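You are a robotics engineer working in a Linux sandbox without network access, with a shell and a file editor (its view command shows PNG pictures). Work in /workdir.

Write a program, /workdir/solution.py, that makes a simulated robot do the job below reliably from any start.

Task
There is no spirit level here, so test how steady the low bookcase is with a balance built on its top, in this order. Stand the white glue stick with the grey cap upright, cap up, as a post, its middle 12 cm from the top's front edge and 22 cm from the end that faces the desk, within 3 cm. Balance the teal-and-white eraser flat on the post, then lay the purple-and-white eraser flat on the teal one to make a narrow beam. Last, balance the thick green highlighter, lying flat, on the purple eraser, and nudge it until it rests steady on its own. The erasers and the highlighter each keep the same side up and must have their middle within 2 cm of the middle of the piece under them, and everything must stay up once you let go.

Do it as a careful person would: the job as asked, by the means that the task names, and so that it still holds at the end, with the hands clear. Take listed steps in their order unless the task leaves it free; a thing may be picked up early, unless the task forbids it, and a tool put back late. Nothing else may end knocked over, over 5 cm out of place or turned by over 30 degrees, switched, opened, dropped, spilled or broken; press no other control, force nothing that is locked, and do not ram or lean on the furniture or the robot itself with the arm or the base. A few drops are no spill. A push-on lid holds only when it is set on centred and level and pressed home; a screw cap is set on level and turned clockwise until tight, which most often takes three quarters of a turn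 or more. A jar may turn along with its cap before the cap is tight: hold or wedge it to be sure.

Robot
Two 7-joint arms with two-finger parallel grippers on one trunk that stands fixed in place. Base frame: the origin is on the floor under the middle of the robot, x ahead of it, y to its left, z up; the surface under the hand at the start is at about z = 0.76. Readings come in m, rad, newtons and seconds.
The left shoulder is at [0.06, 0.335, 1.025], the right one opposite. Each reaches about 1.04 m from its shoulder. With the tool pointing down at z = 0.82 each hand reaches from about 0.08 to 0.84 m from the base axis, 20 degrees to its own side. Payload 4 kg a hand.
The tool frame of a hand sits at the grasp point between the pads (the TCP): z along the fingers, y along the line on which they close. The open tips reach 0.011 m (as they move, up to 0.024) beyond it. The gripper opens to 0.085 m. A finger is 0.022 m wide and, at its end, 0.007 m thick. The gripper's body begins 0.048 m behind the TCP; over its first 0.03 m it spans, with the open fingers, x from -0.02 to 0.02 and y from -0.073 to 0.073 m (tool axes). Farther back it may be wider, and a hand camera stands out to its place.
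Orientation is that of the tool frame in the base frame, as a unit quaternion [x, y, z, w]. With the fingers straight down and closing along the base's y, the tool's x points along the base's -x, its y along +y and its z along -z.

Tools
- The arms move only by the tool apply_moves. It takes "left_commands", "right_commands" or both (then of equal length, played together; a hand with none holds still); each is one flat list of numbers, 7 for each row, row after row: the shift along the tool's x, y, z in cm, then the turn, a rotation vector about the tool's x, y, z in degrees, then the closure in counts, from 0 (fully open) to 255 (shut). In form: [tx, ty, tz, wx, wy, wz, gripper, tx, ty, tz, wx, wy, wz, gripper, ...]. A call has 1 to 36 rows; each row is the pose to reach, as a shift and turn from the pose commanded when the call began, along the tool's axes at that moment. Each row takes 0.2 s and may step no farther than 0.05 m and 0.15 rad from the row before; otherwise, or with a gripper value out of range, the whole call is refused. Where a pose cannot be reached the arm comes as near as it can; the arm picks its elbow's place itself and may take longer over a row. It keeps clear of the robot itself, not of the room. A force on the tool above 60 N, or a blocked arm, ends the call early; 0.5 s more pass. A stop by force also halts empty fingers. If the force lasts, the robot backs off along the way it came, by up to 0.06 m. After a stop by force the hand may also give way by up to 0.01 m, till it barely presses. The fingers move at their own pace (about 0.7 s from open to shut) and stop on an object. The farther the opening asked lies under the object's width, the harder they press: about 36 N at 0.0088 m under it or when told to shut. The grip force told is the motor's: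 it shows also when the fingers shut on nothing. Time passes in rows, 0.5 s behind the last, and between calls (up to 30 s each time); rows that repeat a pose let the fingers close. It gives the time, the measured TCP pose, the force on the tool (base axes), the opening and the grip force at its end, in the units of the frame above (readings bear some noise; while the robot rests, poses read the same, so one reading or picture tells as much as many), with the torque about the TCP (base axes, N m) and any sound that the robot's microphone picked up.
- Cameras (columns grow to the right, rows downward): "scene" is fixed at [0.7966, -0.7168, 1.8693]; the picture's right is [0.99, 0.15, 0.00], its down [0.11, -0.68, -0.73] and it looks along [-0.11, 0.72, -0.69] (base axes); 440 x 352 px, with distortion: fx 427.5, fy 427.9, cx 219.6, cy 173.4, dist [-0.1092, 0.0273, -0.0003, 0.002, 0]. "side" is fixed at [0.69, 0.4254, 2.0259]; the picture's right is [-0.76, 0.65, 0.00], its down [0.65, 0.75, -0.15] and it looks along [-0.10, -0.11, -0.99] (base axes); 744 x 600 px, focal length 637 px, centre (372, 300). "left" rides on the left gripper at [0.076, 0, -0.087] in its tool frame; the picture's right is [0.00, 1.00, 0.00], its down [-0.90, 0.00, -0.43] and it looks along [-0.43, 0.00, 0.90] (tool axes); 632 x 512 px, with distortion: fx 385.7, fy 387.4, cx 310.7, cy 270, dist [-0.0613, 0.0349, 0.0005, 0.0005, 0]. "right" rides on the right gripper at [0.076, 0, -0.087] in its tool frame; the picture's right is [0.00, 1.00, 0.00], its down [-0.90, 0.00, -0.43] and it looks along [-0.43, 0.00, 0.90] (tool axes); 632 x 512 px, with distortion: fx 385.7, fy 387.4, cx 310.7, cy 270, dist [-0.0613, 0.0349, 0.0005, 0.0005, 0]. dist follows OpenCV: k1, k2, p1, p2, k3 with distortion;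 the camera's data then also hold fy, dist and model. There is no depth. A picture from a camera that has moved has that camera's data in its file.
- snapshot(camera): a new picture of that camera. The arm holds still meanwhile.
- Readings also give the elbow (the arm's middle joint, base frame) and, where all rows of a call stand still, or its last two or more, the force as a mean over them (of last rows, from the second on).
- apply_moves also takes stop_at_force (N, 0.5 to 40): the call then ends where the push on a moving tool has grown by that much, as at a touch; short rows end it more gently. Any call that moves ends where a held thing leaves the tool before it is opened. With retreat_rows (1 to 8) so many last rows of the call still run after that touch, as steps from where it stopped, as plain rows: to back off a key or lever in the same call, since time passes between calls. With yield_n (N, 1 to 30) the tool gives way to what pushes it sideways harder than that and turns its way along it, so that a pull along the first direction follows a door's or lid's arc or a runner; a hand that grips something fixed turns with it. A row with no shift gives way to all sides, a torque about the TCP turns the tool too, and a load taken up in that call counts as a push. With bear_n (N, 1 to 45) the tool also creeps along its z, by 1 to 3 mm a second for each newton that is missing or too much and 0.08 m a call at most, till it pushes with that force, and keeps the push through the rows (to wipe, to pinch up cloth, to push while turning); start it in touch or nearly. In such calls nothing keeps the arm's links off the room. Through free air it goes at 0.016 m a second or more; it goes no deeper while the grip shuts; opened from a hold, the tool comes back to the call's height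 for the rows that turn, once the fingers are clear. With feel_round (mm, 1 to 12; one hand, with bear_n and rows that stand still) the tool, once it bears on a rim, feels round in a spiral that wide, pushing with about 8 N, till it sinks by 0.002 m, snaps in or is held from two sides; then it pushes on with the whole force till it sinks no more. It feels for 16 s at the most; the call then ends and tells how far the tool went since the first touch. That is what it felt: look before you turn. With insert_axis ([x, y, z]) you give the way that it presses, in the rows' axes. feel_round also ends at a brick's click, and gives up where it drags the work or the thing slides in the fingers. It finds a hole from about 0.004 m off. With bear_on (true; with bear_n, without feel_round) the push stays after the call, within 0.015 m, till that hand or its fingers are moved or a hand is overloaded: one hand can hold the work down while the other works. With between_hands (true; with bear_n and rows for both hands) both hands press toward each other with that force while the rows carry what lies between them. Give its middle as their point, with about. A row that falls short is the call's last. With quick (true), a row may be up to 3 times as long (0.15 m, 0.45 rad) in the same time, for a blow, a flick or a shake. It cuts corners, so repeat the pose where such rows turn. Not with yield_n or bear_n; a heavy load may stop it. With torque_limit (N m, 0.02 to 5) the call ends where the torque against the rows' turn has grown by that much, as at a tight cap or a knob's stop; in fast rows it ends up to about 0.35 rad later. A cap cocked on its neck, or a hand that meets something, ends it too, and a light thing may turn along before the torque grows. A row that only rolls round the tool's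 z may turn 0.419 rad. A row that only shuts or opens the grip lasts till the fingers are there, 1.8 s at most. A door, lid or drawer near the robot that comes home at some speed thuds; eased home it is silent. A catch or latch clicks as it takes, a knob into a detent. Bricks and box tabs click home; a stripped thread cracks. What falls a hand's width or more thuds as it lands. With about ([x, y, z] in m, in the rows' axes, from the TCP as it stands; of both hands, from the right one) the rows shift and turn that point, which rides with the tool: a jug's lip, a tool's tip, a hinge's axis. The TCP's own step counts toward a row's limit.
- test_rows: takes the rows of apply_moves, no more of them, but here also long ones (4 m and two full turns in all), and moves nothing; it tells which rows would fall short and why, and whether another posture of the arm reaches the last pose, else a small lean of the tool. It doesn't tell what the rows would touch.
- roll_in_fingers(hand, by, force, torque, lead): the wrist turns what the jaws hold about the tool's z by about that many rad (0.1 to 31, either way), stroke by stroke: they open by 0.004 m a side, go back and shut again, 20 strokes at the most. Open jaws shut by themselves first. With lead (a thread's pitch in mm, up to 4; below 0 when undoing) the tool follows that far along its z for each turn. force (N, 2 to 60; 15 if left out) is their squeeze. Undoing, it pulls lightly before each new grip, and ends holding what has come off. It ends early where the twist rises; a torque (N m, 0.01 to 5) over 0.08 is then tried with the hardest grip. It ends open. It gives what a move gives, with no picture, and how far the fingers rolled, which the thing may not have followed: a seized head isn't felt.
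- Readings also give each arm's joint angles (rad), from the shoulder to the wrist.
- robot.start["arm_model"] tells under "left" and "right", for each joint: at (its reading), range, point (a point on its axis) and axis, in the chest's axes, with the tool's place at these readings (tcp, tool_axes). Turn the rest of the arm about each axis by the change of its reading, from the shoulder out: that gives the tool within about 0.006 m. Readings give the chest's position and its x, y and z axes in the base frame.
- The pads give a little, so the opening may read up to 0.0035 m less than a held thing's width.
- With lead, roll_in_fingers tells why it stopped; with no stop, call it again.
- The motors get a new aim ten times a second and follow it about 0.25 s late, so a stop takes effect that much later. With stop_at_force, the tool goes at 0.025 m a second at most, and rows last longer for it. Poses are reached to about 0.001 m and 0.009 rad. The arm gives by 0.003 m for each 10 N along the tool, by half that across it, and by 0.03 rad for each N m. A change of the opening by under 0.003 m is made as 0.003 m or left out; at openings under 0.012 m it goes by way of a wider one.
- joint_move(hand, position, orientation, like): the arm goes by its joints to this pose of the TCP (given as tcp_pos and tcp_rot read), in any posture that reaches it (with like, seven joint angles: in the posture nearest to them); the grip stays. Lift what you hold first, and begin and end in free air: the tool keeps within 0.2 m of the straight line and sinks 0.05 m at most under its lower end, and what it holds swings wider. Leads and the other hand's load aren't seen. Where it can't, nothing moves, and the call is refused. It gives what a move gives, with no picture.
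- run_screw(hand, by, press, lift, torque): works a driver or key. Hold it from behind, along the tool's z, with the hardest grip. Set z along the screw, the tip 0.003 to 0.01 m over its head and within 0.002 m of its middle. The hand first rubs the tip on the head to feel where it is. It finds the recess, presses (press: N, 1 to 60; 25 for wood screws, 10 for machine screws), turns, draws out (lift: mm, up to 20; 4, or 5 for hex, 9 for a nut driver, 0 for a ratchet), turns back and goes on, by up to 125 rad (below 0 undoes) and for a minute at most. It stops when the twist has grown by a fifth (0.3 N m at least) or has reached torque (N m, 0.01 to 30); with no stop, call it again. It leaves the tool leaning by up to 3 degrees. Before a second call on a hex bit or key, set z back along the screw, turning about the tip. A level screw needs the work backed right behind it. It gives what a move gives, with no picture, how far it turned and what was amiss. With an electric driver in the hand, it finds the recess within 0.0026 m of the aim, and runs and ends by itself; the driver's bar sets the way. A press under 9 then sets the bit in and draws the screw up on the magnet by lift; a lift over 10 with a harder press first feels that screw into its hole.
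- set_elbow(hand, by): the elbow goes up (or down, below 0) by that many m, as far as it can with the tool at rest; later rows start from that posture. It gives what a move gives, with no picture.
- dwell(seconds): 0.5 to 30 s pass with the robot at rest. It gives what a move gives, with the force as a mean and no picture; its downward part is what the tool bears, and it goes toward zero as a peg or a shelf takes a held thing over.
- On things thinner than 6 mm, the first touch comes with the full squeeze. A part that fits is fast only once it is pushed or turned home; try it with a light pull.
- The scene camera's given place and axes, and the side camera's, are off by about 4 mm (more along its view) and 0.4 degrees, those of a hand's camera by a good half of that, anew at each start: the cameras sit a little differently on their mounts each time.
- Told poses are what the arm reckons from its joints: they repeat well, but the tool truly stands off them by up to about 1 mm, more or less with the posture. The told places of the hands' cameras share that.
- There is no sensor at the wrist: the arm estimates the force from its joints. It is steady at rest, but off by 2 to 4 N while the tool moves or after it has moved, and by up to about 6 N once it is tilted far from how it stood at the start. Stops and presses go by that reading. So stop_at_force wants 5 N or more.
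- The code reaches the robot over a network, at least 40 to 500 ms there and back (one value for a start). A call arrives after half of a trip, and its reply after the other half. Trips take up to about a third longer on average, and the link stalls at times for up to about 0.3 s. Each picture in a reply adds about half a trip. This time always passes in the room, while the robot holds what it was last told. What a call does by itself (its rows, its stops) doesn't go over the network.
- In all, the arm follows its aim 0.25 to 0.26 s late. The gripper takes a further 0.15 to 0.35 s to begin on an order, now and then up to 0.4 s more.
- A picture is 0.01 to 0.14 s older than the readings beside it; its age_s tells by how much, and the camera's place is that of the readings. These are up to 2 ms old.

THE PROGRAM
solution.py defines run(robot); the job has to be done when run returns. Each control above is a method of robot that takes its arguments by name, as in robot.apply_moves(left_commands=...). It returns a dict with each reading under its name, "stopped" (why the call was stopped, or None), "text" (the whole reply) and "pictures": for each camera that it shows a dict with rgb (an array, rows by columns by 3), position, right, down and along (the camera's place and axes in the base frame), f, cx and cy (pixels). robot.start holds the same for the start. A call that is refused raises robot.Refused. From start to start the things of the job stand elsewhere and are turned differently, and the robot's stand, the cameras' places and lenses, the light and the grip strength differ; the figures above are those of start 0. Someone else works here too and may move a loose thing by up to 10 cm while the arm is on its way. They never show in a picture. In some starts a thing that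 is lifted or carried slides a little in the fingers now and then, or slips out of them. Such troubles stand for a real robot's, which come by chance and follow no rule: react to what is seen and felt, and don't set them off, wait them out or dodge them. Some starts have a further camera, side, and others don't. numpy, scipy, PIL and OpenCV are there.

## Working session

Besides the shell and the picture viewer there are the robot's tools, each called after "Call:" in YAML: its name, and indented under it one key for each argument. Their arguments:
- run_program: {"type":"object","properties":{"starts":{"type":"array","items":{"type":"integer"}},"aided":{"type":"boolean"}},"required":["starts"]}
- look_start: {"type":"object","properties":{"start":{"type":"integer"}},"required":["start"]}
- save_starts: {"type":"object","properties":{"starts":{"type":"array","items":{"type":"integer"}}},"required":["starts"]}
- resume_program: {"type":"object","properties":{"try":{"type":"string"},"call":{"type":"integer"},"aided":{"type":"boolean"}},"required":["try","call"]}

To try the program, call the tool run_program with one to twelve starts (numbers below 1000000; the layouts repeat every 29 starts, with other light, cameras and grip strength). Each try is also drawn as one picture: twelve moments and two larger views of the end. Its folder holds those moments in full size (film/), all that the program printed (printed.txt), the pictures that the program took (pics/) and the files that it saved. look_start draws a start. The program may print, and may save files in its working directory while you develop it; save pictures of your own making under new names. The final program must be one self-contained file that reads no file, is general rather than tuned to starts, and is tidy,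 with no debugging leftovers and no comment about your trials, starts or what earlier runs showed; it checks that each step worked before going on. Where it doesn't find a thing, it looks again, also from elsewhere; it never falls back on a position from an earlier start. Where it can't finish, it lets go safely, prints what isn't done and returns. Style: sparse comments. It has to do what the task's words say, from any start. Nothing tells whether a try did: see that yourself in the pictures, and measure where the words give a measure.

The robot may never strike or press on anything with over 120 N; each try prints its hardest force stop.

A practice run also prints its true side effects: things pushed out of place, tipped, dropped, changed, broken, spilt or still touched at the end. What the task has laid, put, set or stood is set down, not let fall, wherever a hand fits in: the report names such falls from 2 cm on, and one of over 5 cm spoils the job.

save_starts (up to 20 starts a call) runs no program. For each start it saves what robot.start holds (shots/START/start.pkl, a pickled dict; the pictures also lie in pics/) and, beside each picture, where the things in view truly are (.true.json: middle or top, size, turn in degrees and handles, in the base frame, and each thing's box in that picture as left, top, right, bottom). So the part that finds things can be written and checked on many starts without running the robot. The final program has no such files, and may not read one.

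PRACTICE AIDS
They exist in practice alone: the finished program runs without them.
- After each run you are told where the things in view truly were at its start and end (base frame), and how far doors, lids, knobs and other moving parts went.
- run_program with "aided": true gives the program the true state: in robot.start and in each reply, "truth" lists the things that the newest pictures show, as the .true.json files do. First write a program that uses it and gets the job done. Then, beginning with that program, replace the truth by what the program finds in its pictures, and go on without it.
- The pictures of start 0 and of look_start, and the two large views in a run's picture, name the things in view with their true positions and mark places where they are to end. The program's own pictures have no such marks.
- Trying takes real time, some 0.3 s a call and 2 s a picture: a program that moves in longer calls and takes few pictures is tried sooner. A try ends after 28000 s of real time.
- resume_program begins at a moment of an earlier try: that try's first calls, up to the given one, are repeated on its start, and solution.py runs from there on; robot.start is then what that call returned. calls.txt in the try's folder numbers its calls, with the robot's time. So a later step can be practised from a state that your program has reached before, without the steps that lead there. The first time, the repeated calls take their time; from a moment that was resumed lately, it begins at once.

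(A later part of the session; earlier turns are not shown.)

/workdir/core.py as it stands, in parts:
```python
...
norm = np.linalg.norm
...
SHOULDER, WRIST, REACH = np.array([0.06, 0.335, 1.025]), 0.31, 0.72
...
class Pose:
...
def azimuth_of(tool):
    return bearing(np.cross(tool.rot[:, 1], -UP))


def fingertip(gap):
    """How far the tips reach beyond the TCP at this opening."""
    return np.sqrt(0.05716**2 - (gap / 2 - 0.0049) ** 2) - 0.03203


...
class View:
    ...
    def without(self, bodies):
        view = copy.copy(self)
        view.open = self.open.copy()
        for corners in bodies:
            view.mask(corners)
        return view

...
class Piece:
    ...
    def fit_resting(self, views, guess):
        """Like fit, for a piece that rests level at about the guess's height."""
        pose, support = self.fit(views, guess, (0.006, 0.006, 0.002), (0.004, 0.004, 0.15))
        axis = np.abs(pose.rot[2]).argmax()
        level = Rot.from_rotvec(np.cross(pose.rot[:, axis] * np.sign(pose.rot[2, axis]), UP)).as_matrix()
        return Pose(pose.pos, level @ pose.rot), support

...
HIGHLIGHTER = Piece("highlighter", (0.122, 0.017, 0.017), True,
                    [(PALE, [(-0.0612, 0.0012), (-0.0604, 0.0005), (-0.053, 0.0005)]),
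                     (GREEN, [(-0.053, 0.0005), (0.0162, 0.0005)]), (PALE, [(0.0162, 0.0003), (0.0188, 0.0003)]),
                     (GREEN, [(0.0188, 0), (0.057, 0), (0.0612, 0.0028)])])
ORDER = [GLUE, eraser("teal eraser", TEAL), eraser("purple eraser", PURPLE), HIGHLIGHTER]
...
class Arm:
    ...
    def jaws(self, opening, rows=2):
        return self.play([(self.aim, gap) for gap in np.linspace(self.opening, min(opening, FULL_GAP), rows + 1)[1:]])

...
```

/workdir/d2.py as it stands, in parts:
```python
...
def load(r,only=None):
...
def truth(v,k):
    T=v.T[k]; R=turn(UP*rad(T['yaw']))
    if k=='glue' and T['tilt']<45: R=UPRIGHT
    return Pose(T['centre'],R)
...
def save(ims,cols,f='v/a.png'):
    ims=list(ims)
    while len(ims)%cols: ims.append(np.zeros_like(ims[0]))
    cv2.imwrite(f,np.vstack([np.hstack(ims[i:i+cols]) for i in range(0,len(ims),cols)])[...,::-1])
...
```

View /workdir/v/a.png

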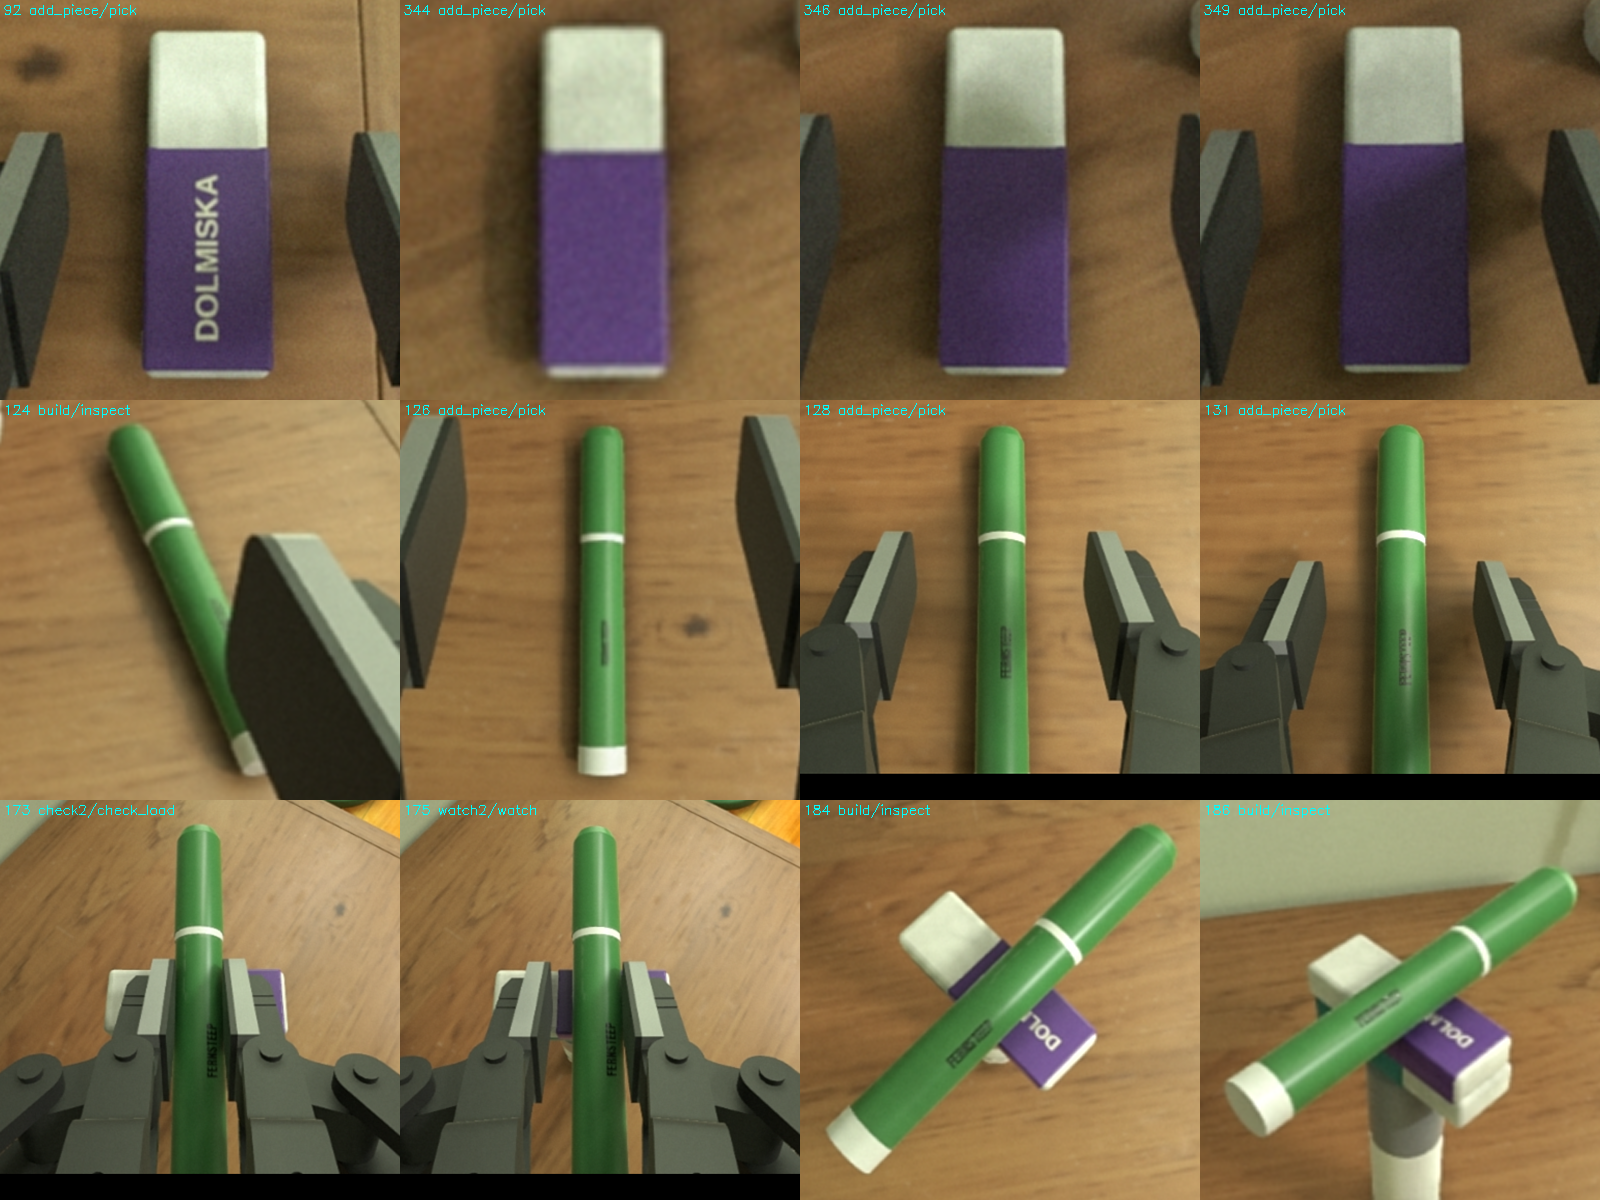

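```bash
cd /workdir && cat > t22.py <<'E'
from d2 import *
import sys
ims=[]
for r in sys.argv[1:]:
    V=load(r,lambda l:l['built']>=3 and l['load']=='highlighter')
    vs=[v for v in V[4:] if abs(v.tool.pos[1]-0.2)<0.015 and v.tool.pos[2]<1.04][:6]
    print(r)
    for v in vs:
        h,s=HIGHLIGHTER.fit_resting([v],truth(v,'hl'))
        p,s2=ORDER[2].fit_resting([v.without([h(HIGHLIGHTER.corners)])],truth(v,'purple'))
        y=vs[0].tool.rot[:,1]; o=vs[0].tool.pos
        print(v.n,v.tag,'gap %.1f'%(v.gap*1e3),'tool y %.2f z %.2f roll %.2f'%((v.tool.pos-o)@y*1e3,v.tool.pos[2]*1e3,np.degrees(v.tool.rot[2,1])),'hl y %.2f z %.2f'%((h.pos-o)@y*1e3,h.pos[2]*1e3),'pur y %.2f s %.2f'%((p.pos-o)@y*1e3,s2),v.T['hl']['centre'],v.T['hl']['tilt'],'hl' in v.seen)
        ims.append(v.rgb[130:430,185:435].astype(np.uint8))
    while len(ims)%6: ims.append(ims[0]*0)
save(ims,6)
E
python t22.py runs/011_start12 runs/011_start6 runs/011_start15 runs/011_start13; grep -E "TOUCH|WATCH" runs/011_start{12,6,15,13}/dbg.txt | grep -B1 highl
```

```text
runs/011_start12
runs/011_start6
runs/011_start15
runs/011_start13
runs/011_start12/dbg.txt:[154 195s] TOUCH True 5.1 [-0.5 -3.6  4.2]
runs/011_start12/dbg.txt:[159 203s] WATCH highlighter [3.001  2.0705 0.0049]
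runs/011_start12/dbg.txt:[172 214s] TOUCH True 6.9 [ 1.1 -2.9  6.3]
runs/011_start12/dbg.txt:[175 218s] WATCH highlighter None
--
runs/011_start6/dbg.txt:[148 198s] TOUCH True 5.4 [1.9 0.3 5.1]
runs/011_start6/dbg.txt:[153 205s] WATCH highlighter [ 3.091e+00  2.170e+00 -1.700e-03]
runs/011_start6/dbg.txt:[164 215s] TOUCH True 4.9 [ 0.4 -0.1  3.5]
runs/011_start6/dbg.txt:[167 219s] WATCH highlighter None
runs/011_start6/dbg.txt:[194 244s] TOUCH True 2.6 [1.7 0.3 4.1]
runs/011_start6/dbg.txt:[197 248s] WATCH highlighter None
--
runs/011_start15/dbg.txt:[157 197s] TOUCH True 7.4 [1.7 1.1 3.1]
runs/011_start15/dbg.txt:[162 204s] WATCH highlighter [2.4864e+00 1.7420e+00 5.0000e-04]
runs/011_start15/dbg.txt:[175 217s] TOUCH True 7.0 [0.8 2.2 1.8]
runs/011_start15/dbg.txt:[180 224s] WATCH highlighter [-2.7076e+00 -1.8970e+00 -5.0000e-04]
runs/011_start15/dbg.txt:[193 237s] TOUCH True 7.7 [1.3 0.8 1.3]
runs/011_start15/dbg.txt:[198 243s] WATCH highlighter [2.5299e+00 1.7724e+00 5.0000e-04]
runs/011_start15/dbg.txt:[211 255s] TOUCH True 8.0 [1.  1.2 3.5]
runs/011_start15/dbg.txt:[216 262s] WATCH highlighter [2.2201e+00 1.5554e+00 4.0000e-04]
runs/011_start15/dbg.txt:[235 281s] TOUCH True 9.7 [1.2 1.9 1.9]
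runs/011_start15/dbg.txt:[240 288s] WATCH highlighter [ 2.8961e+00  1.9842e+00 -3.0000e-04]
--
runs/011_start15/dbg.txt:[356 450s] TOUCH True 3.0 [2.1 1.4 3.5]
runs/011_start15/dbg.txt:[361 457s] WATCH highlighter [-2.1595 -1.5551 -0.0105]
runs/011_start15/dbg.txt:[371 469s] TOUCH True 4.5 [1.8 1.2 2.6]
runs/011_start15/dbg.txt:[376 476s] WATCH highlighter [-1.9925 -1.4349 -0.0097]
runs/011_start15/dbg.txt:[385 486s] TOUCH True 4.4 [1.8 1.5 2.9]
runs/011_start15/dbg.txt:[390 493s] WATCH highlighter [2.2246 1.602  0.0109]
runs/011_start15/dbg.txt:[399 503s] TOUCH True 2.6 [2.9 1.5 2.6]
runs/011_start15/dbg.txt:[404 510s] WATCH highlighter [2.982  2.1474 0.0145]
runs/011_start15/dbg.txt:[416 522s] TOUCH True 5.0 [1.5 2.3 2.6]
runs/011_start15/dbg.txt:[421 529s] WATCH highlighter [-3.0365 -2.1867 -0.0148]
runs/011_start15/dbg.txt:[442 556s] TOUCH True 4.7 [-0.5  2.3  0.9]
runs/011_start15/dbg.txt:[447 565s] WATCH highlighter [0.1964 0.774  0.0032]
runs/011_start15/dbg.txt:[484 609s] TOUCH True 5.7 [1.3 1.5 0.3]
runs/011_start15/dbg.txt:[489 616s] WATCH highlighter [ 0.0235  0.0185 -0.0001]
--
runs/011_start13/dbg.txt:[152 199s] TOUCH True 5.2 [ 1.5 -4.8  3.6]
runs/011_start13/dbg.txt:[157 206s] WATCH highlighter [-0.0832 -0.0581 -0.0002]Traceback (most recent call last):
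  File "/workdir/t22.py", line 15, in <module>
    save(ims,6)
    ~~~~^^^^^^^
  File "/workdir/d2.py", line 23, in save
    cv2.imwrite(f,np.vstack([np.hstack(ims[i:i+cols]) for i in range(0,len(ims),cols)])[...,::-1])
                  ~~~~~~~~~^^^^^^^^^^^^^^^^^^^^^^^^^^^^^^^^^^^^^^^^^^^^^^^^^^^^^^^^^^^^
    return _nx.concatenate(arrs, 0, dtype=dtype, casting=casting)
           ~~~~~~~~~~~~~~~^^^^^^^^^^^^^^^^^^^^^^^^^^^^^^^^^^^^^^^
ValueError: need at least one array to concatenate
```

View /workdir/v/a.png

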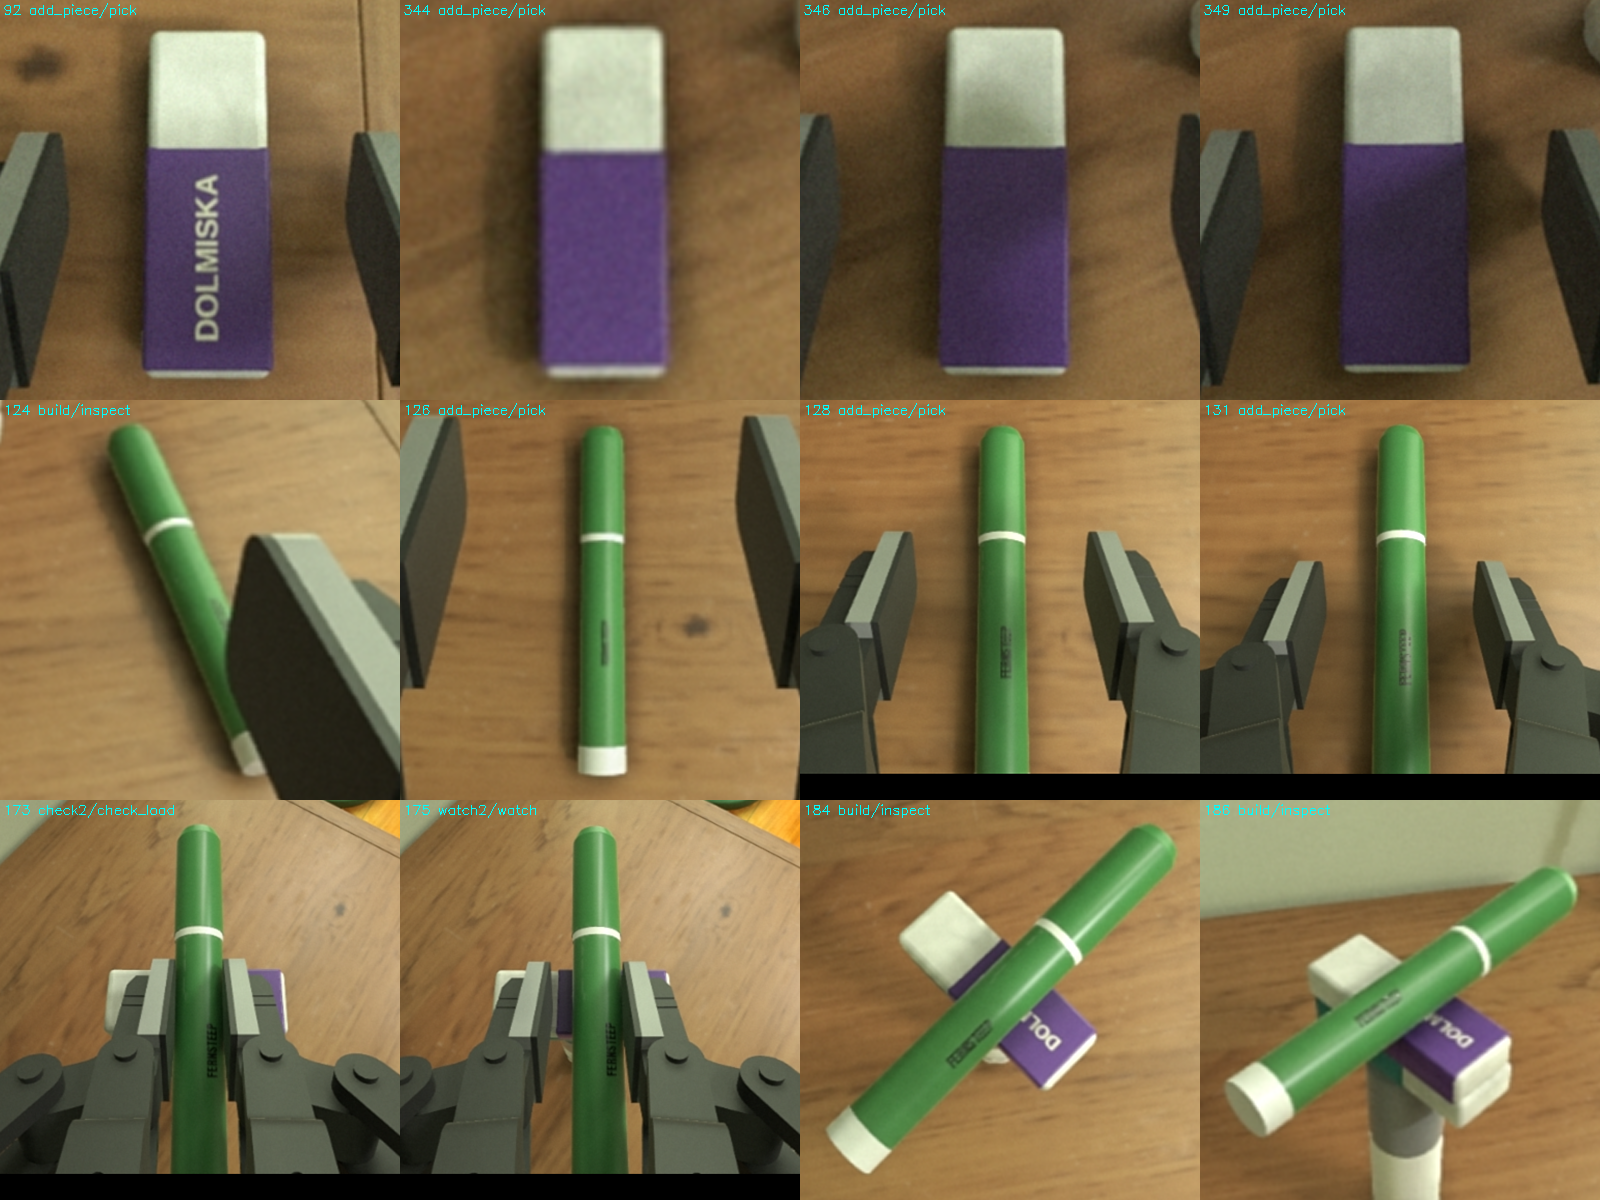

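```bash
cd /workdir && sed -i 's/abs(v.tool.pos\[1\]-0.2)<0.015 and v.tool.pos\[2\]<1.04/norm((v.tool.pos-[0.8,0.2,0])[:2])<0.03 and v.tool.pos[2]<1.05/' t22.py && python t22.py runs/011_start12 runs/011_start6 runs/011_start15 runs/011_start13
```

```text
runs/011_start12
155 check2/check_load gap 15.5 tool y 0.00 z 1045.13 roll -0.30 hl y -0.08 z 1026.49 pur y -0.36 s 0.04 [0.797, 0.2, 1.028] 0 True
157 watch2/watch gap 24.1 tool y 0.14 z 1044.24 roll -0.08 hl y -3.50 z 1025.93 pur y 0.57 s 0.12 [0.801, 0.201, 1.028] 0 True
159 watch2/watch gap 24.1 tool y 0.11 z 1044.44 roll -0.09 hl y -3.55 z 1025.82 pur y 0.57 s 0.12 [0.801, 0.201, 1.028] 0 True
173 check2/check_load gap 15.5 tool y 1.87 z 1044.39 roll -0.11 hl y 1.95 z 1026.47 pur y 1.13 s 0.08 [0.796, 0.198, 1.028] 19 True
175 watch2/watch gap 22.8 tool y 1.96 z 1044.11 roll -0.05 hl y 5.56 z 1026.56 pur y 0.16 s 0.48 [0.794, 0.195, 1.028] 18 True
runs/011_start6
139 check2/check_load gap 15.5 tool y 0.00 z 1049.91 roll 0.09 hl y -0.08 z 1032.50 pur y 0.32 s 0.00 [0.796, 0.202, 1.034] 0 True
149 check2/check_load gap 15.5 tool y 0.41 z 1044.14 roll 0.02 hl y 0.30 z 1026.59 pur y 0.28 s 0.04 [0.796, 0.202, 1.028] 0 True
151 watch2/watch gap 22.8 tool y 0.24 z 1044.30 roll -0.03 hl y -3.51 z 1026.24 pur y 0.31 s 0.16 [0.799, 0.204, 1.028] 0 True
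153 watch2/watch gap 22.8 tool y 0.31 z 1044.30 roll -0.02 hl y -3.46 z 1026.13 pur y 1.05 s 0.12 [0.799, 0.204, 1.028] 0 True
156 check2/check_load gap 15.5 tool y 1.92 z 1049.66 roll -0.22 hl y 1.69 z 1031.88 pur y -2.87 s 0.16 [0.795, 0.2, 1.033] 2 True
165 check2/check_load gap 15.5 tool y 1.81 z 1044.80 roll -0.25 hl y 1.55 z 1026.98 pur y 0.53 s 0.12 [0.795, 0.201, 1.028] 2 True
runs/011_start15
158 check2/check_load gap 15.7 tool y 0.00 z 1043.77 roll -0.15 hl y -0.03 z 1026.64 pur y -0.84 s 0.20 [0.797, 0.202, 1.028] 0 True
160 watch2/watch gap 21.9 tool y 0.15 z 1043.56 roll 0.15 hl y -3.13 z 1025.81 pur y 0.76 s 0.12 [0.799, 0.203, 1.028] 0 True
162 watch2/watch gap 21.9 tool y 0.20 z 1043.46 roll 0.19 hl y -3.09 z 1025.93 pur y 0.76 s 0.12 [0.799, 0.203, 1.028] 0 True
176 check2/check_load gap 15.7 tool y 1.70 z 1044.00 roll -0.03 hl y 1.73 z 1026.29 pur y 2.00 s 0.32 [0.795, 0.201, 1.028] 1 True
178 watch2/watch gap 22.7 tool y 1.66 z 1043.67 roll 0.17 hl y 5.21 z 1026.43 pur y -0.13 s 0.48 [0.793, 0.199, 1.028] 0 True
180 watch2/watch gap 22.7 tool y 1.65 z 1043.66 roll 0.14 hl y 5.17 z 1026.35 pur y -0.20 s 0.40 [0.793, 0.199, 1.028] 0 True
runs/011_start13
153 check2/check_load gap 15.6 tool y 0.00 z 1046.88 roll -0.27 hl y -0.05 z 1027.02 pur y -0.66 s 0.04 [0.797, 0.2, 1.028] 0 True
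155 watch2/watch gap 22.8 tool y 0.10 z 1046.14 roll 0.05 hl y 0.13 z 1026.22 pur y -0.08 s 0.20 [0.797, 0.2, 1.028] 0 True
157 watch2/watch gap 22.8 tool y 0.09 z 1046.14 roll 0.05 hl y 0.13 z 1026.22 pur y -0.08 s 0.16 [0.797, 0.2, 1.028] 0 True
```

View /workdir/v/a.png

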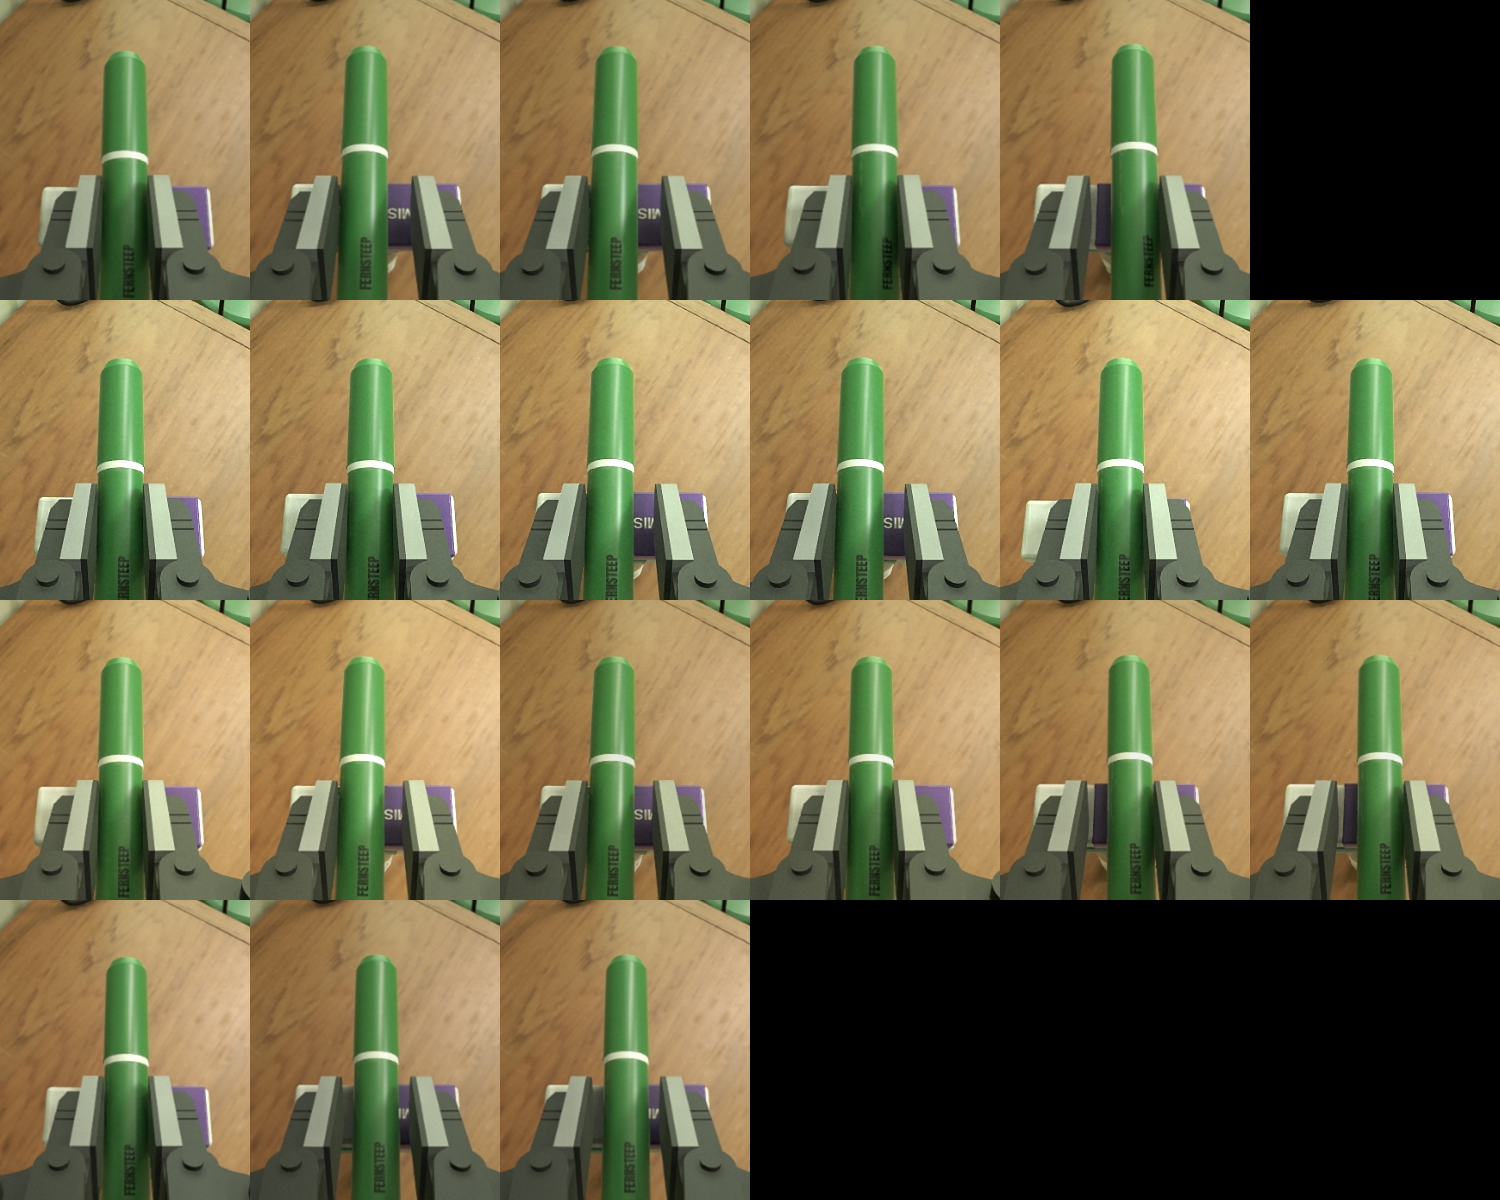

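```bash
cd /workdir && sed -n 144,160p runs/011_start12/calls.txt | tr '\n' ';' && cat > exp.py <<'E'

import pickle
def run(robot):
    arm = Arm(robot, 'left'); arm.opening = 0.012
    ims=[]
    def show(tag, r=None):
        s = robot.snapshot(camera='left'); T = {t['name']+str(i): t for i,t in enumerate(s.get('truth', []))}
        print(tag, 'gap %.1f' % (arm.gap*1e3), np.round(arm.tool.pos*1e3,1), 'F', arm.force, [(t['name'][:4], t['centre'], t['yaw'], t['tilt']) for t in T.values() if t['name'] in ('highlighter',)])
        ims.append(s['pictures']['left']['rgb'][130:430,185:435])
    print(np.degrees(np.arccos(-arm.tool.rot[2,2])), robot.start['text'][:900])
    show('start')
    for g in (0.015, 0.018, 0.021, 0.024, 0.030):
        r = arm.jaws(g, 3); show(g)
    cv2.imwrite('m.png', np.hstack(ims)[...,::-1])
E
cat core.py exp.py > solution.py
```

```text
144 188.1 s apply_moves;145 188.2 s snapshot;146 189.0 s apply_moves;147 190.0 s apply_moves;148 190.8 s apply_moves;149 191.5 s apply_moves;150 192.3 s apply_moves;151 193.1 s apply_moves;152 193.9 s apply_moves;153 194.6 s apply_moves;154 195.4 s apply_moves;155 195.5 s snapshot;156 199.6 s apply_moves;157 199.7 s snapshot;158 202.9 s dwell;159 202.9 s snapshot;160 205.2 s apply_moves;
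```

Call:
resume_program:
  try: "011_start12"
  call: 154
  aided: true

```text
start 12: the program ran to its end; ended at 205 s after 11 calls; force stops 0; side effects: none; picture: runs/012_start12/film.png
truly, at the start (base frame, m): glue stick middle [0.771, 0.274, 0.948], turned 103.0 degrees; low bookcase top top [0.838, 0.37, 0.9], turned -90.0 degrees; eraser middle [0.73, 0.38, 0.906], turned -90.0 degrees; eraser middle [0.74, 0.03, 0.906], turned 0.0 degrees; highlighter middle [0.78, 0.1, 0.908], turned 0.0 degrees; mug middle [0.53, -0.2, 0.807], turned -50.0 degrees; code slip middle [0.51, -0.325, 0.761], its own corners [[0.457, -0.355, 0.76], [0.556, -0.365, 0.76], [0.563, -0.296, 0.76], [0.464, -0.285, 0.76]], 100% lying open
truly, at the end (base frame, m): glue stick middle [0.797, 0.199, 0.948], turned 100.0 degrees; low bookcase top top [0.838, 0.37, 0.9], turned -90.0 degrees; eraser middle [0.797, 0.198, 1.003], turned -146.0 degrees; eraser middle [0.797, 0.199, 1.014], turned 34.0 degrees; highlighter middle [0.799, 0.199, 1.028], turned -55.0 degrees; desk fan plug middle [0.988, 0.34, 1.03], turned -90.0 degrees; desk lamp plug middle [0.988, 0.05, 1.03], turned -90.0 degrees; desk fan cord middle [0.954, 0.397, 0.922]; desk lamp cord middle [0.923, -0.041, 0.893]; paperback middle [0.802, 0.346, 0.728], turned -90.0 degrees; paperback middle [0.802, 0.384, 0.735], turned -90.0 degrees; paperback middle [0.802, 0.42, 0.739], turned -90.0 degrees; desk fan middle [0.845, 0.58, 1.099], turned -90.0 degrees; desk fan speed dial middle [0.775, 0.58, 0.947], turned to 0.0 degrees (shut 0.0, open 120.0); desk fan vanes middle [0.803, 0.58, 1.165], turned to 0.0 degrees (shut 0.0, open 180.0); paperback middle [0.802, 0.453, 0.737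], turned -90.0 degrees
truly, parts that move: desk fan vanes turns from 0 (shut) to 180 (open) degrees: 0 at the start, 0 to 0 on the way, 0 at the end; desk fan speed dial turns from 0 (shut) to 120 (open) degrees: 0 at the start, 0 to 0 on the way, 0 at the end; desk lamp switch slides from 0 (shut) to 2 (open) mm: -0 at the start, -0 to -0 on the way, -0 at the end
50.14701978789091 clock: 195.4
left_tcp_pos: [0.7887, 0.2119, 1.0454]
left_tcp_rot: [0.803, -0.42, 0.377, 0.194]
left_ft_force: [-0.5, -3.6, 4.2]
left_ft_torque: [0.32, 0.1, 0.32]
left_finger_gap: 0.0155
left_grasp_force: 19.3
left_joint angles: [-0.23, 0.787, -0.223, 1.058, -0.733, 0.962, 1.4]
left_elbow: [0.348, 0.403, 1.3231]
right_tcp_pos: [0.3001, -0.2202, 1.2198]
right_tcp_rot: [0.001, 1.0, -0.001, 0.0]
right_ft_force: [-1.2, -0.3, 1.0]
right_ft_torque: [0.03, 0.05, -0.21]
right_finger_gap: 0.0851
right_grasp_force: 0.2
right_joint angles: [0.073, -0.087, -0.3, 1.379, -0.026, 1.848, 2.759]
right_elbow: [0.022, -0.338, 1.4441]
left joints allow a turn about the tool's z of: [2.443, -4.538]
chest position: [0.0001, 0.0, 1.0249]
chest axes: [[1.0, 0.0, 0.0001], [0.0, 1.0, 0.0], [-0.0001, 0.0, 1.0]]
start gap 15.5 [ 788.7  211.9 1045.4] F [-0.5 -3.6  4.2] [('high', [0.797, 0.2, 1.028], -55.0, 0)]
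0.015 gap 15.8 [ 788.8  212.3 1045.3] F [-0.7 -1.8  2.4] [('high', [0.798, 0.199, 1.029], -56.0, 2)]
0.018 gap 18.8 [ 789.1  211.6 1044.9] F [ 0.  -1.8  3.1] [('high', [0.799, 0.199, 1.028], -56.0, 1)]
0.021 gap 21.5 [ 788.6  211.6 1044.3] F [ 0.3 -2.   0.7] [('high', [0.799, 0.199, 1.028], -55.0, 0)]
0.024 gap 24.8 [ 788.7  211.6 1044.5] F [ 0.3 -1.9  0.7] [('high', [0.799, 0.199, 1.028], -55.0, 0)]
0.03 gap 29.7 [ 788.7  211.7 1044.5] F [ 0.2 -1.9  0.7] [('high', [0.799, 0.199, 1.028], -55.0, 0)]
```

```bash
cd /workdir && cat > t23.py <<'E'
import pickle,glob
from core import *
for r in sorted(glob.glob('runs/01[01]_*')):
    L=pickle.load(open(r+'/log2.pkl','rb'))
    D={int(l[1:].split()[0]):l.split('highlighter')[1].strip() for l in open(r+'/dbg.txt') if 'WATCH highl' in l}
    for a,b in zip(L,L[1:]):
        if 'watch' in b['tag'] and 'check' in a['tag'] and b['load']=='highlighter':
            f=lambda l:(Pose(l['pos'],l['rot'])([-0.011,0,fingertip(0.016)])[2]-1.0202)*1e3
            n=min([k for k in D if k>=b['n']])
            print(r,a['n'],'tilt %.0f'%np.degrees(np.arccos(-a['rot'][2,2])),'tip over beam %.1f %.1f'%(f(a),f(b)),'roll %.2f'%np.degrees(b['rot'][2,1]),D[n])
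E
python t23.py
```

```text
runs/010_start5 184 tilt 45 tip over beam 5.2 5.0 roll 0.16 [ 0.0663  0.0466 -0.0003]
runs/011_start1 202 tilt 60 tip over beam 3.1 2.2 roll -0.10 [-0.0921 -0.0639  0.0003]
runs/011_start12 155 tilt 50 tip over beam 0.6 -0.1 roll -0.08 [3.001  2.0705 0.0049]
runs/011_start12 173 tilt 50 tip over beam -0.2 -0.5 roll -0.07 None
runs/011_start13 153 tilt 50 tip over beam 1.8 1.1 roll -0.06 [-0.0832 -0.0581 -0.0002]
runs/011_start14 167 tilt 50 tip over beam 1.0 -0.3 roll -0.15 [-0.056  -0.0388 -0.0002]
runs/011_start15 158 tilt 50 tip over beam -0.5 -0.6 roll 0.12 [2.4864e+00 1.7420e+00 5.0000e-04]
runs/011_start15 176 tilt 50 tip over beam -0.4 -0.6 roll 0.17 [-2.7076e+00 -1.8970e+00 -5.0000e-04]
runs/011_start15 194 tilt 50 tip over beam -0.5 -0.9 roll -0.04 [2.5299e+00 1.7724e+00 5.0000e-04]
runs/011_start15 212 tilt 50 tip over beam -0.5 -0.9 roll -0.27 [2.2201e+00 1.5554e+00 4.0000e-04]
runs/011_start15 236 tilt 48 tip over beam -0.5 -0.8 roll 0.00 [ 2.8961e+00  1.9842e+00 -3.0000e-04]
runs/011_start15 357 tilt 60 tip over beam 0.4 -0.7 roll 0.17 [-2.1595 -1.5551 -0.0105]
runs/011_start15 372 tilt 60 tip over beam -0.4 -0.7 roll 0.26 [-1.9925 -1.4349 -0.0097]
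runs/011_start15 386 tilt 60 tip over beam -0.4 -0.8 roll -0.23 [2.2246 1.602  0.0109]
runs/011_start15 400 tilt 60 tip over beam -0.6 -1.0 roll 0.01 [2.982  2.1474 0.0145]
runs/011_start15 417 tilt 60 tip over beam -0.6 -0.8 roll 0.27 [-3.0365 -2.1867 -0.0148]
runs/011_start15 443 tilt 60 tip over beam -119.8 -119.6 roll -0.00 [0.1964 0.774  0.0032]
runs/011_start15 485 tilt 39 tip over beam 1.0 0.7 roll 0.55 [ 0.0235  0.0185 -0.0001]
runs/011_start19 161 tilt 48 tip over beam 2.0 1.9 roll 0.17 [ 0.0656  0.0454 -0.    ]
runs/011_start2 159 tilt 50 tip over beam 0.7 -0.4 roll 0.12 [-1.759e-01 -1.224e-01  1.000e-04]
runs/011_start6 149 tilt 50 tip over beam -0.4 -0.5 roll -0.02 [ 3.091e+00  2.170e+00 -1.700e-03]
runs/011_start6 165 tilt 50 tip over beam 0.0 -0.7 roll 0.16 None
runs/011_start6 195 tilt 40 tip over beam 1.0 -0.5 roll -0.19 None
runs/011_start8 206 tilt 60 tip over beam 1.4 -0.1 roll 0.10 [-3.265e-01 -2.289e-01  2.000e-04]
```

```bash
cd /workdir && cat > t24.py <<'E'
import pickle,sys
from core import *
np.set_printoptions(precision=3,suppress=True,linewidth=200)
for r,a,b in (('3',12,112),('1',100,165),('8',135,170),('15',290,325)):
    L=pickle.load(open('runs/011_start'+r+'/log2.pkl','rb')); print(r)
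    for l in L:
        if a<=l['n']<=b and ('check' in l['tag']) or (r=='3' and l['n'] in (17,92)):
            t=Pose(l['pos'],l['rot']); print(' ',l['n'],l['tag'][-10:],t.pos,'az %.0f tilt %.0f'%(np.degrees(azimuth_of(t)),np.degrees(np.arccos(-t.rot[2,2]))),'reach %.3f'%norm(t([0,0,-WRIST])-SHOULDER))
E
python t24.py; cat > exp.py <<'E'

def run(robot):
    print(robot.start['text'][:900])
E
cat core.py exp.py > solution.py
```

```text
3
  17 piece/pick [0.887 0.392 0.962] az 48 tilt 60 reach 0.670
  19 check_load [0.887 0.392 0.962] az 48 tilt 60 reach 0.670
  21 check_load [0.887 0.392 0.982] az 48 tilt 60 reach 0.673
  23 check_load [0.794 0.199 0.983] az -11 tilt 60 reach 0.492
  25 check_load [0.794 0.199 0.983] az -11 tilt 60 reach 0.492
  27 check_load [0.794 0.199 0.967] az -11 tilt 60 reach 0.489
  35 check_load [0.793 0.199 0.963] az -11 tilt 60 reach 0.486
  53 check_load [0.724 0.378 0.922] az -0 tilt 40 reach 0.486
  55 check_load [0.724 0.378 0.944] az -0 tilt 40 reach 0.492
  57 check_load [0.765 0.283 0.944] az -55 tilt 40 reach 0.622
  59 check_load [0.765 0.284 1.036] az -55 tilt 40 reach 0.651
  61 check_load [0.765 0.284 1.036] az -55 tilt 40 reach 0.651
  63 check_load [0.793 0.203 1.036] az -55 tilt 40 reach 0.668
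  65 check_load [0.793 0.203 1.026] az -55 tilt 40 reach 0.665
  76 check_load [0.793 0.203 1.019] az -55 tilt 40 reach 0.662
  92 piece/pick [0.73  0.029 0.926] az 0 tilt 40 reach 0.577
  94 check_load [0.73  0.029 0.926] az 0 tilt 40 reach 0.579
  96 check_load [0.73  0.029 1.059] az -0 tilt 40 reach 0.623
  98 check_load [0.764 0.286 1.058] az -56 tilt 40 reach 0.661
  100 check_load [0.764 0.286 1.052] az -56 tilt 40 reach 0.657
  104 check_load [0.765 0.287 1.052] az -63 tilt 40 reach 0.682
1
  111 check_load [0.732 0.052 0.926] az -8 tilt 40 reach 0.557
  113 check_load [0.733 0.053 1.058] az -8 tilt 40 reach 0.604
  115 check_load [0.763 0.291 1.057] az -55 tilt 40 reach 0.658
  117 check_load [0.762 0.291 1.056] az -55 tilt 40 reach 0.656
  119 check_load [0.76  0.278 1.055] az 34 tilt 40 reach 0.623
  121 check_load [0.788 0.198 1.055] az 34 tilt 40 reach 0.672
  123 check_load [0.788 0.197 1.046] az 34 tilt 40 reach 0.668
  131 check_load [0.788 0.198 1.042] az 34 tilt 40 reach 0.665
  148 check_load [0.77 0.1  0.93] az 0 tilt 40 reach 0.580
  150 check_load [0.77  0.101 0.949] az 0 tilt 40 reach 0.585
  152 check_load [0.758 0.118 0.949] az 35 tilt 40 reach 0.650
  154 check_load [0.759 0.118 1.064] az 35 tilt 40 reach 0.689
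  158 check_load [0.761 0.116 1.063] az 46 tilt 40 reach 0.726
8
  155 check_load [0.756 0.112 0.929] az 32 tilt 40 reach 0.638
  157 check_load [0.756 0.112 0.948] az 32 tilt 40 reach 0.643
  159 check_load [0.757 0.114 1.063] az 34 tilt 40 reach 0.687
  163 check_load [0.76  0.113 1.063] az 45 tilt 40 reach 0.723
15
  308 check_load [0.781 0.063 0.931] az -15 tilt 40 reach 0.592
  310 check_load [0.781 0.063 0.951] az -15 tilt 40 reach 0.596
  312 check_load [0.759 0.114 0.952] az 35 tilt 39 reach 0.652
  314 check_load [0.759 0.113 1.063] az 34 tilt 39 reach 0.688
  318 check_load [0.762 0.112 1.064] az 45 tilt 40 reach 0.725
```

Call:
resume_program:
  try: "011_start3"
  call: 101

```text
start 3: the program ran to its end; ended at 179 s after 0 calls; force stops 0; side effects: eraser is still touched; picture: runs/013_start3/film.png
truly, at the start (base frame, m): glue stick middle [0.89, 0.397, 0.948], turned -84.0 degrees; low bookcase top top [0.838, 0.37, 0.9], turned -90.0 degrees; eraser middle [0.73, 0.38, 0.906], turned -90.0 degrees; eraser middle [0.74, 0.03, 0.906], turned 0.0 degrees; highlighter middle [0.78, 0.1, 0.908], turned 0.0 degrees
truly, at the end (base frame, m): glue stick middle [0.798, 0.2, 0.948], turned -143.0 degrees; low bookcase top top [0.838, 0.37, 0.9], turned -90.0 degrees; eraser middle [0.797, 0.199, 1.003], turned -145.0 degrees; eraser middle [0.77, 0.28, 1.028], turned 26.0 degrees; highlighter middle [0.78, 0.1, 0.908], turned 0.0 degrees; desk fan plug middle [0.988, 0.34, 1.03], turned -90.0 degrees; desk fan cord middle [0.954, 0.397, 0.922]; desk lamp plug middle [0.988, 0.05, 1.03], turned -90.0 degrees; desk fan middle [0.845, 0.58, 1.099], turned -90.0 degrees; desk fan speed dial middle [0.775, 0.58,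 0.947], turned to 0.0 degrees (shut 0.0, open 120.0); desk fan vanes middle [0.803, 0.58, 1.165], turned to 0.0 degrees (shut 0.0, open 180.0); paperback middle [0.802, 0.346, 0.728], turned -90.0 degrees; paperback middle [0.802, 0.384, 0.735], turned -90.0 degrees; paperback middle [0.802, 0.42, 0.739], turned -90.0 degrees; paperback middle [0.802, 0.453, 0.737], turned -90.0 degrees; paperback middle [0.802, 0.486, 0.728], turned -90.0 degrees
truly, parts that move: desk fan vanes turns from 0 (shut) to 180 (open) degrees: 0 at the start, 0 to 0 on the way, 0 at the end; desk fan speed dial turns from 0 (shut) to 120 (open) degrees: 0 at the start, 0 to 0 on the way, 0 at the end; desk lamp switch slides from 0 (shut) to 2 (open) mm: -0 at the start, -0 to -0 on the way, -0 at the end
clock: 179.1
left_tcp_pos: [0.7614, 0.2739, 1.0515]
left_tcp_rot: [0.915, 0.214, 0.333, -0.076]
left_ft_force: [-0.4, 1.3, 1.9]
left_ft_torque: [-0.33, -0.03, -0.02]
left_finger_gap: 0.0221
left_grasp_force: 19.3
left_joint angles: [0.813, 1.3, 2.065, 1.26, 1.639, -1.419, -3.063]
left_elbow: [0.3511, 0.0449, 1.132]
left hand out of reach, approached as far as the arm can: row 16 (row 16: joint 7 at its end (1 is at the shoulder); short by 0.001 m and 0.14 rad)
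right_tcp_pos: [0.2998, -0.2199, 1.2207]
right_tcp_rot: [0.0, 1.0, 0.0, 0.0]
right_ft_force: [-0.8, -2.3, 0.9]
right_ft_torque: [0.31, 0.03, 0.08]
right_finger_gap: 0.0851
right_grasp_force: 0.1
right_joint angles: [0.562, -0.096, 0.117, 1.388, 0.012, 1.848, 2.698]
right_elbow: [0.0299, -0.3561, 1.444]
left joints allow a turn about the tool's z of: [6.109, 0.0]
chest position: [0.0003, -0.0001, 1.0247]
chest axes: [[1.0, 0.0, 0.0]
```

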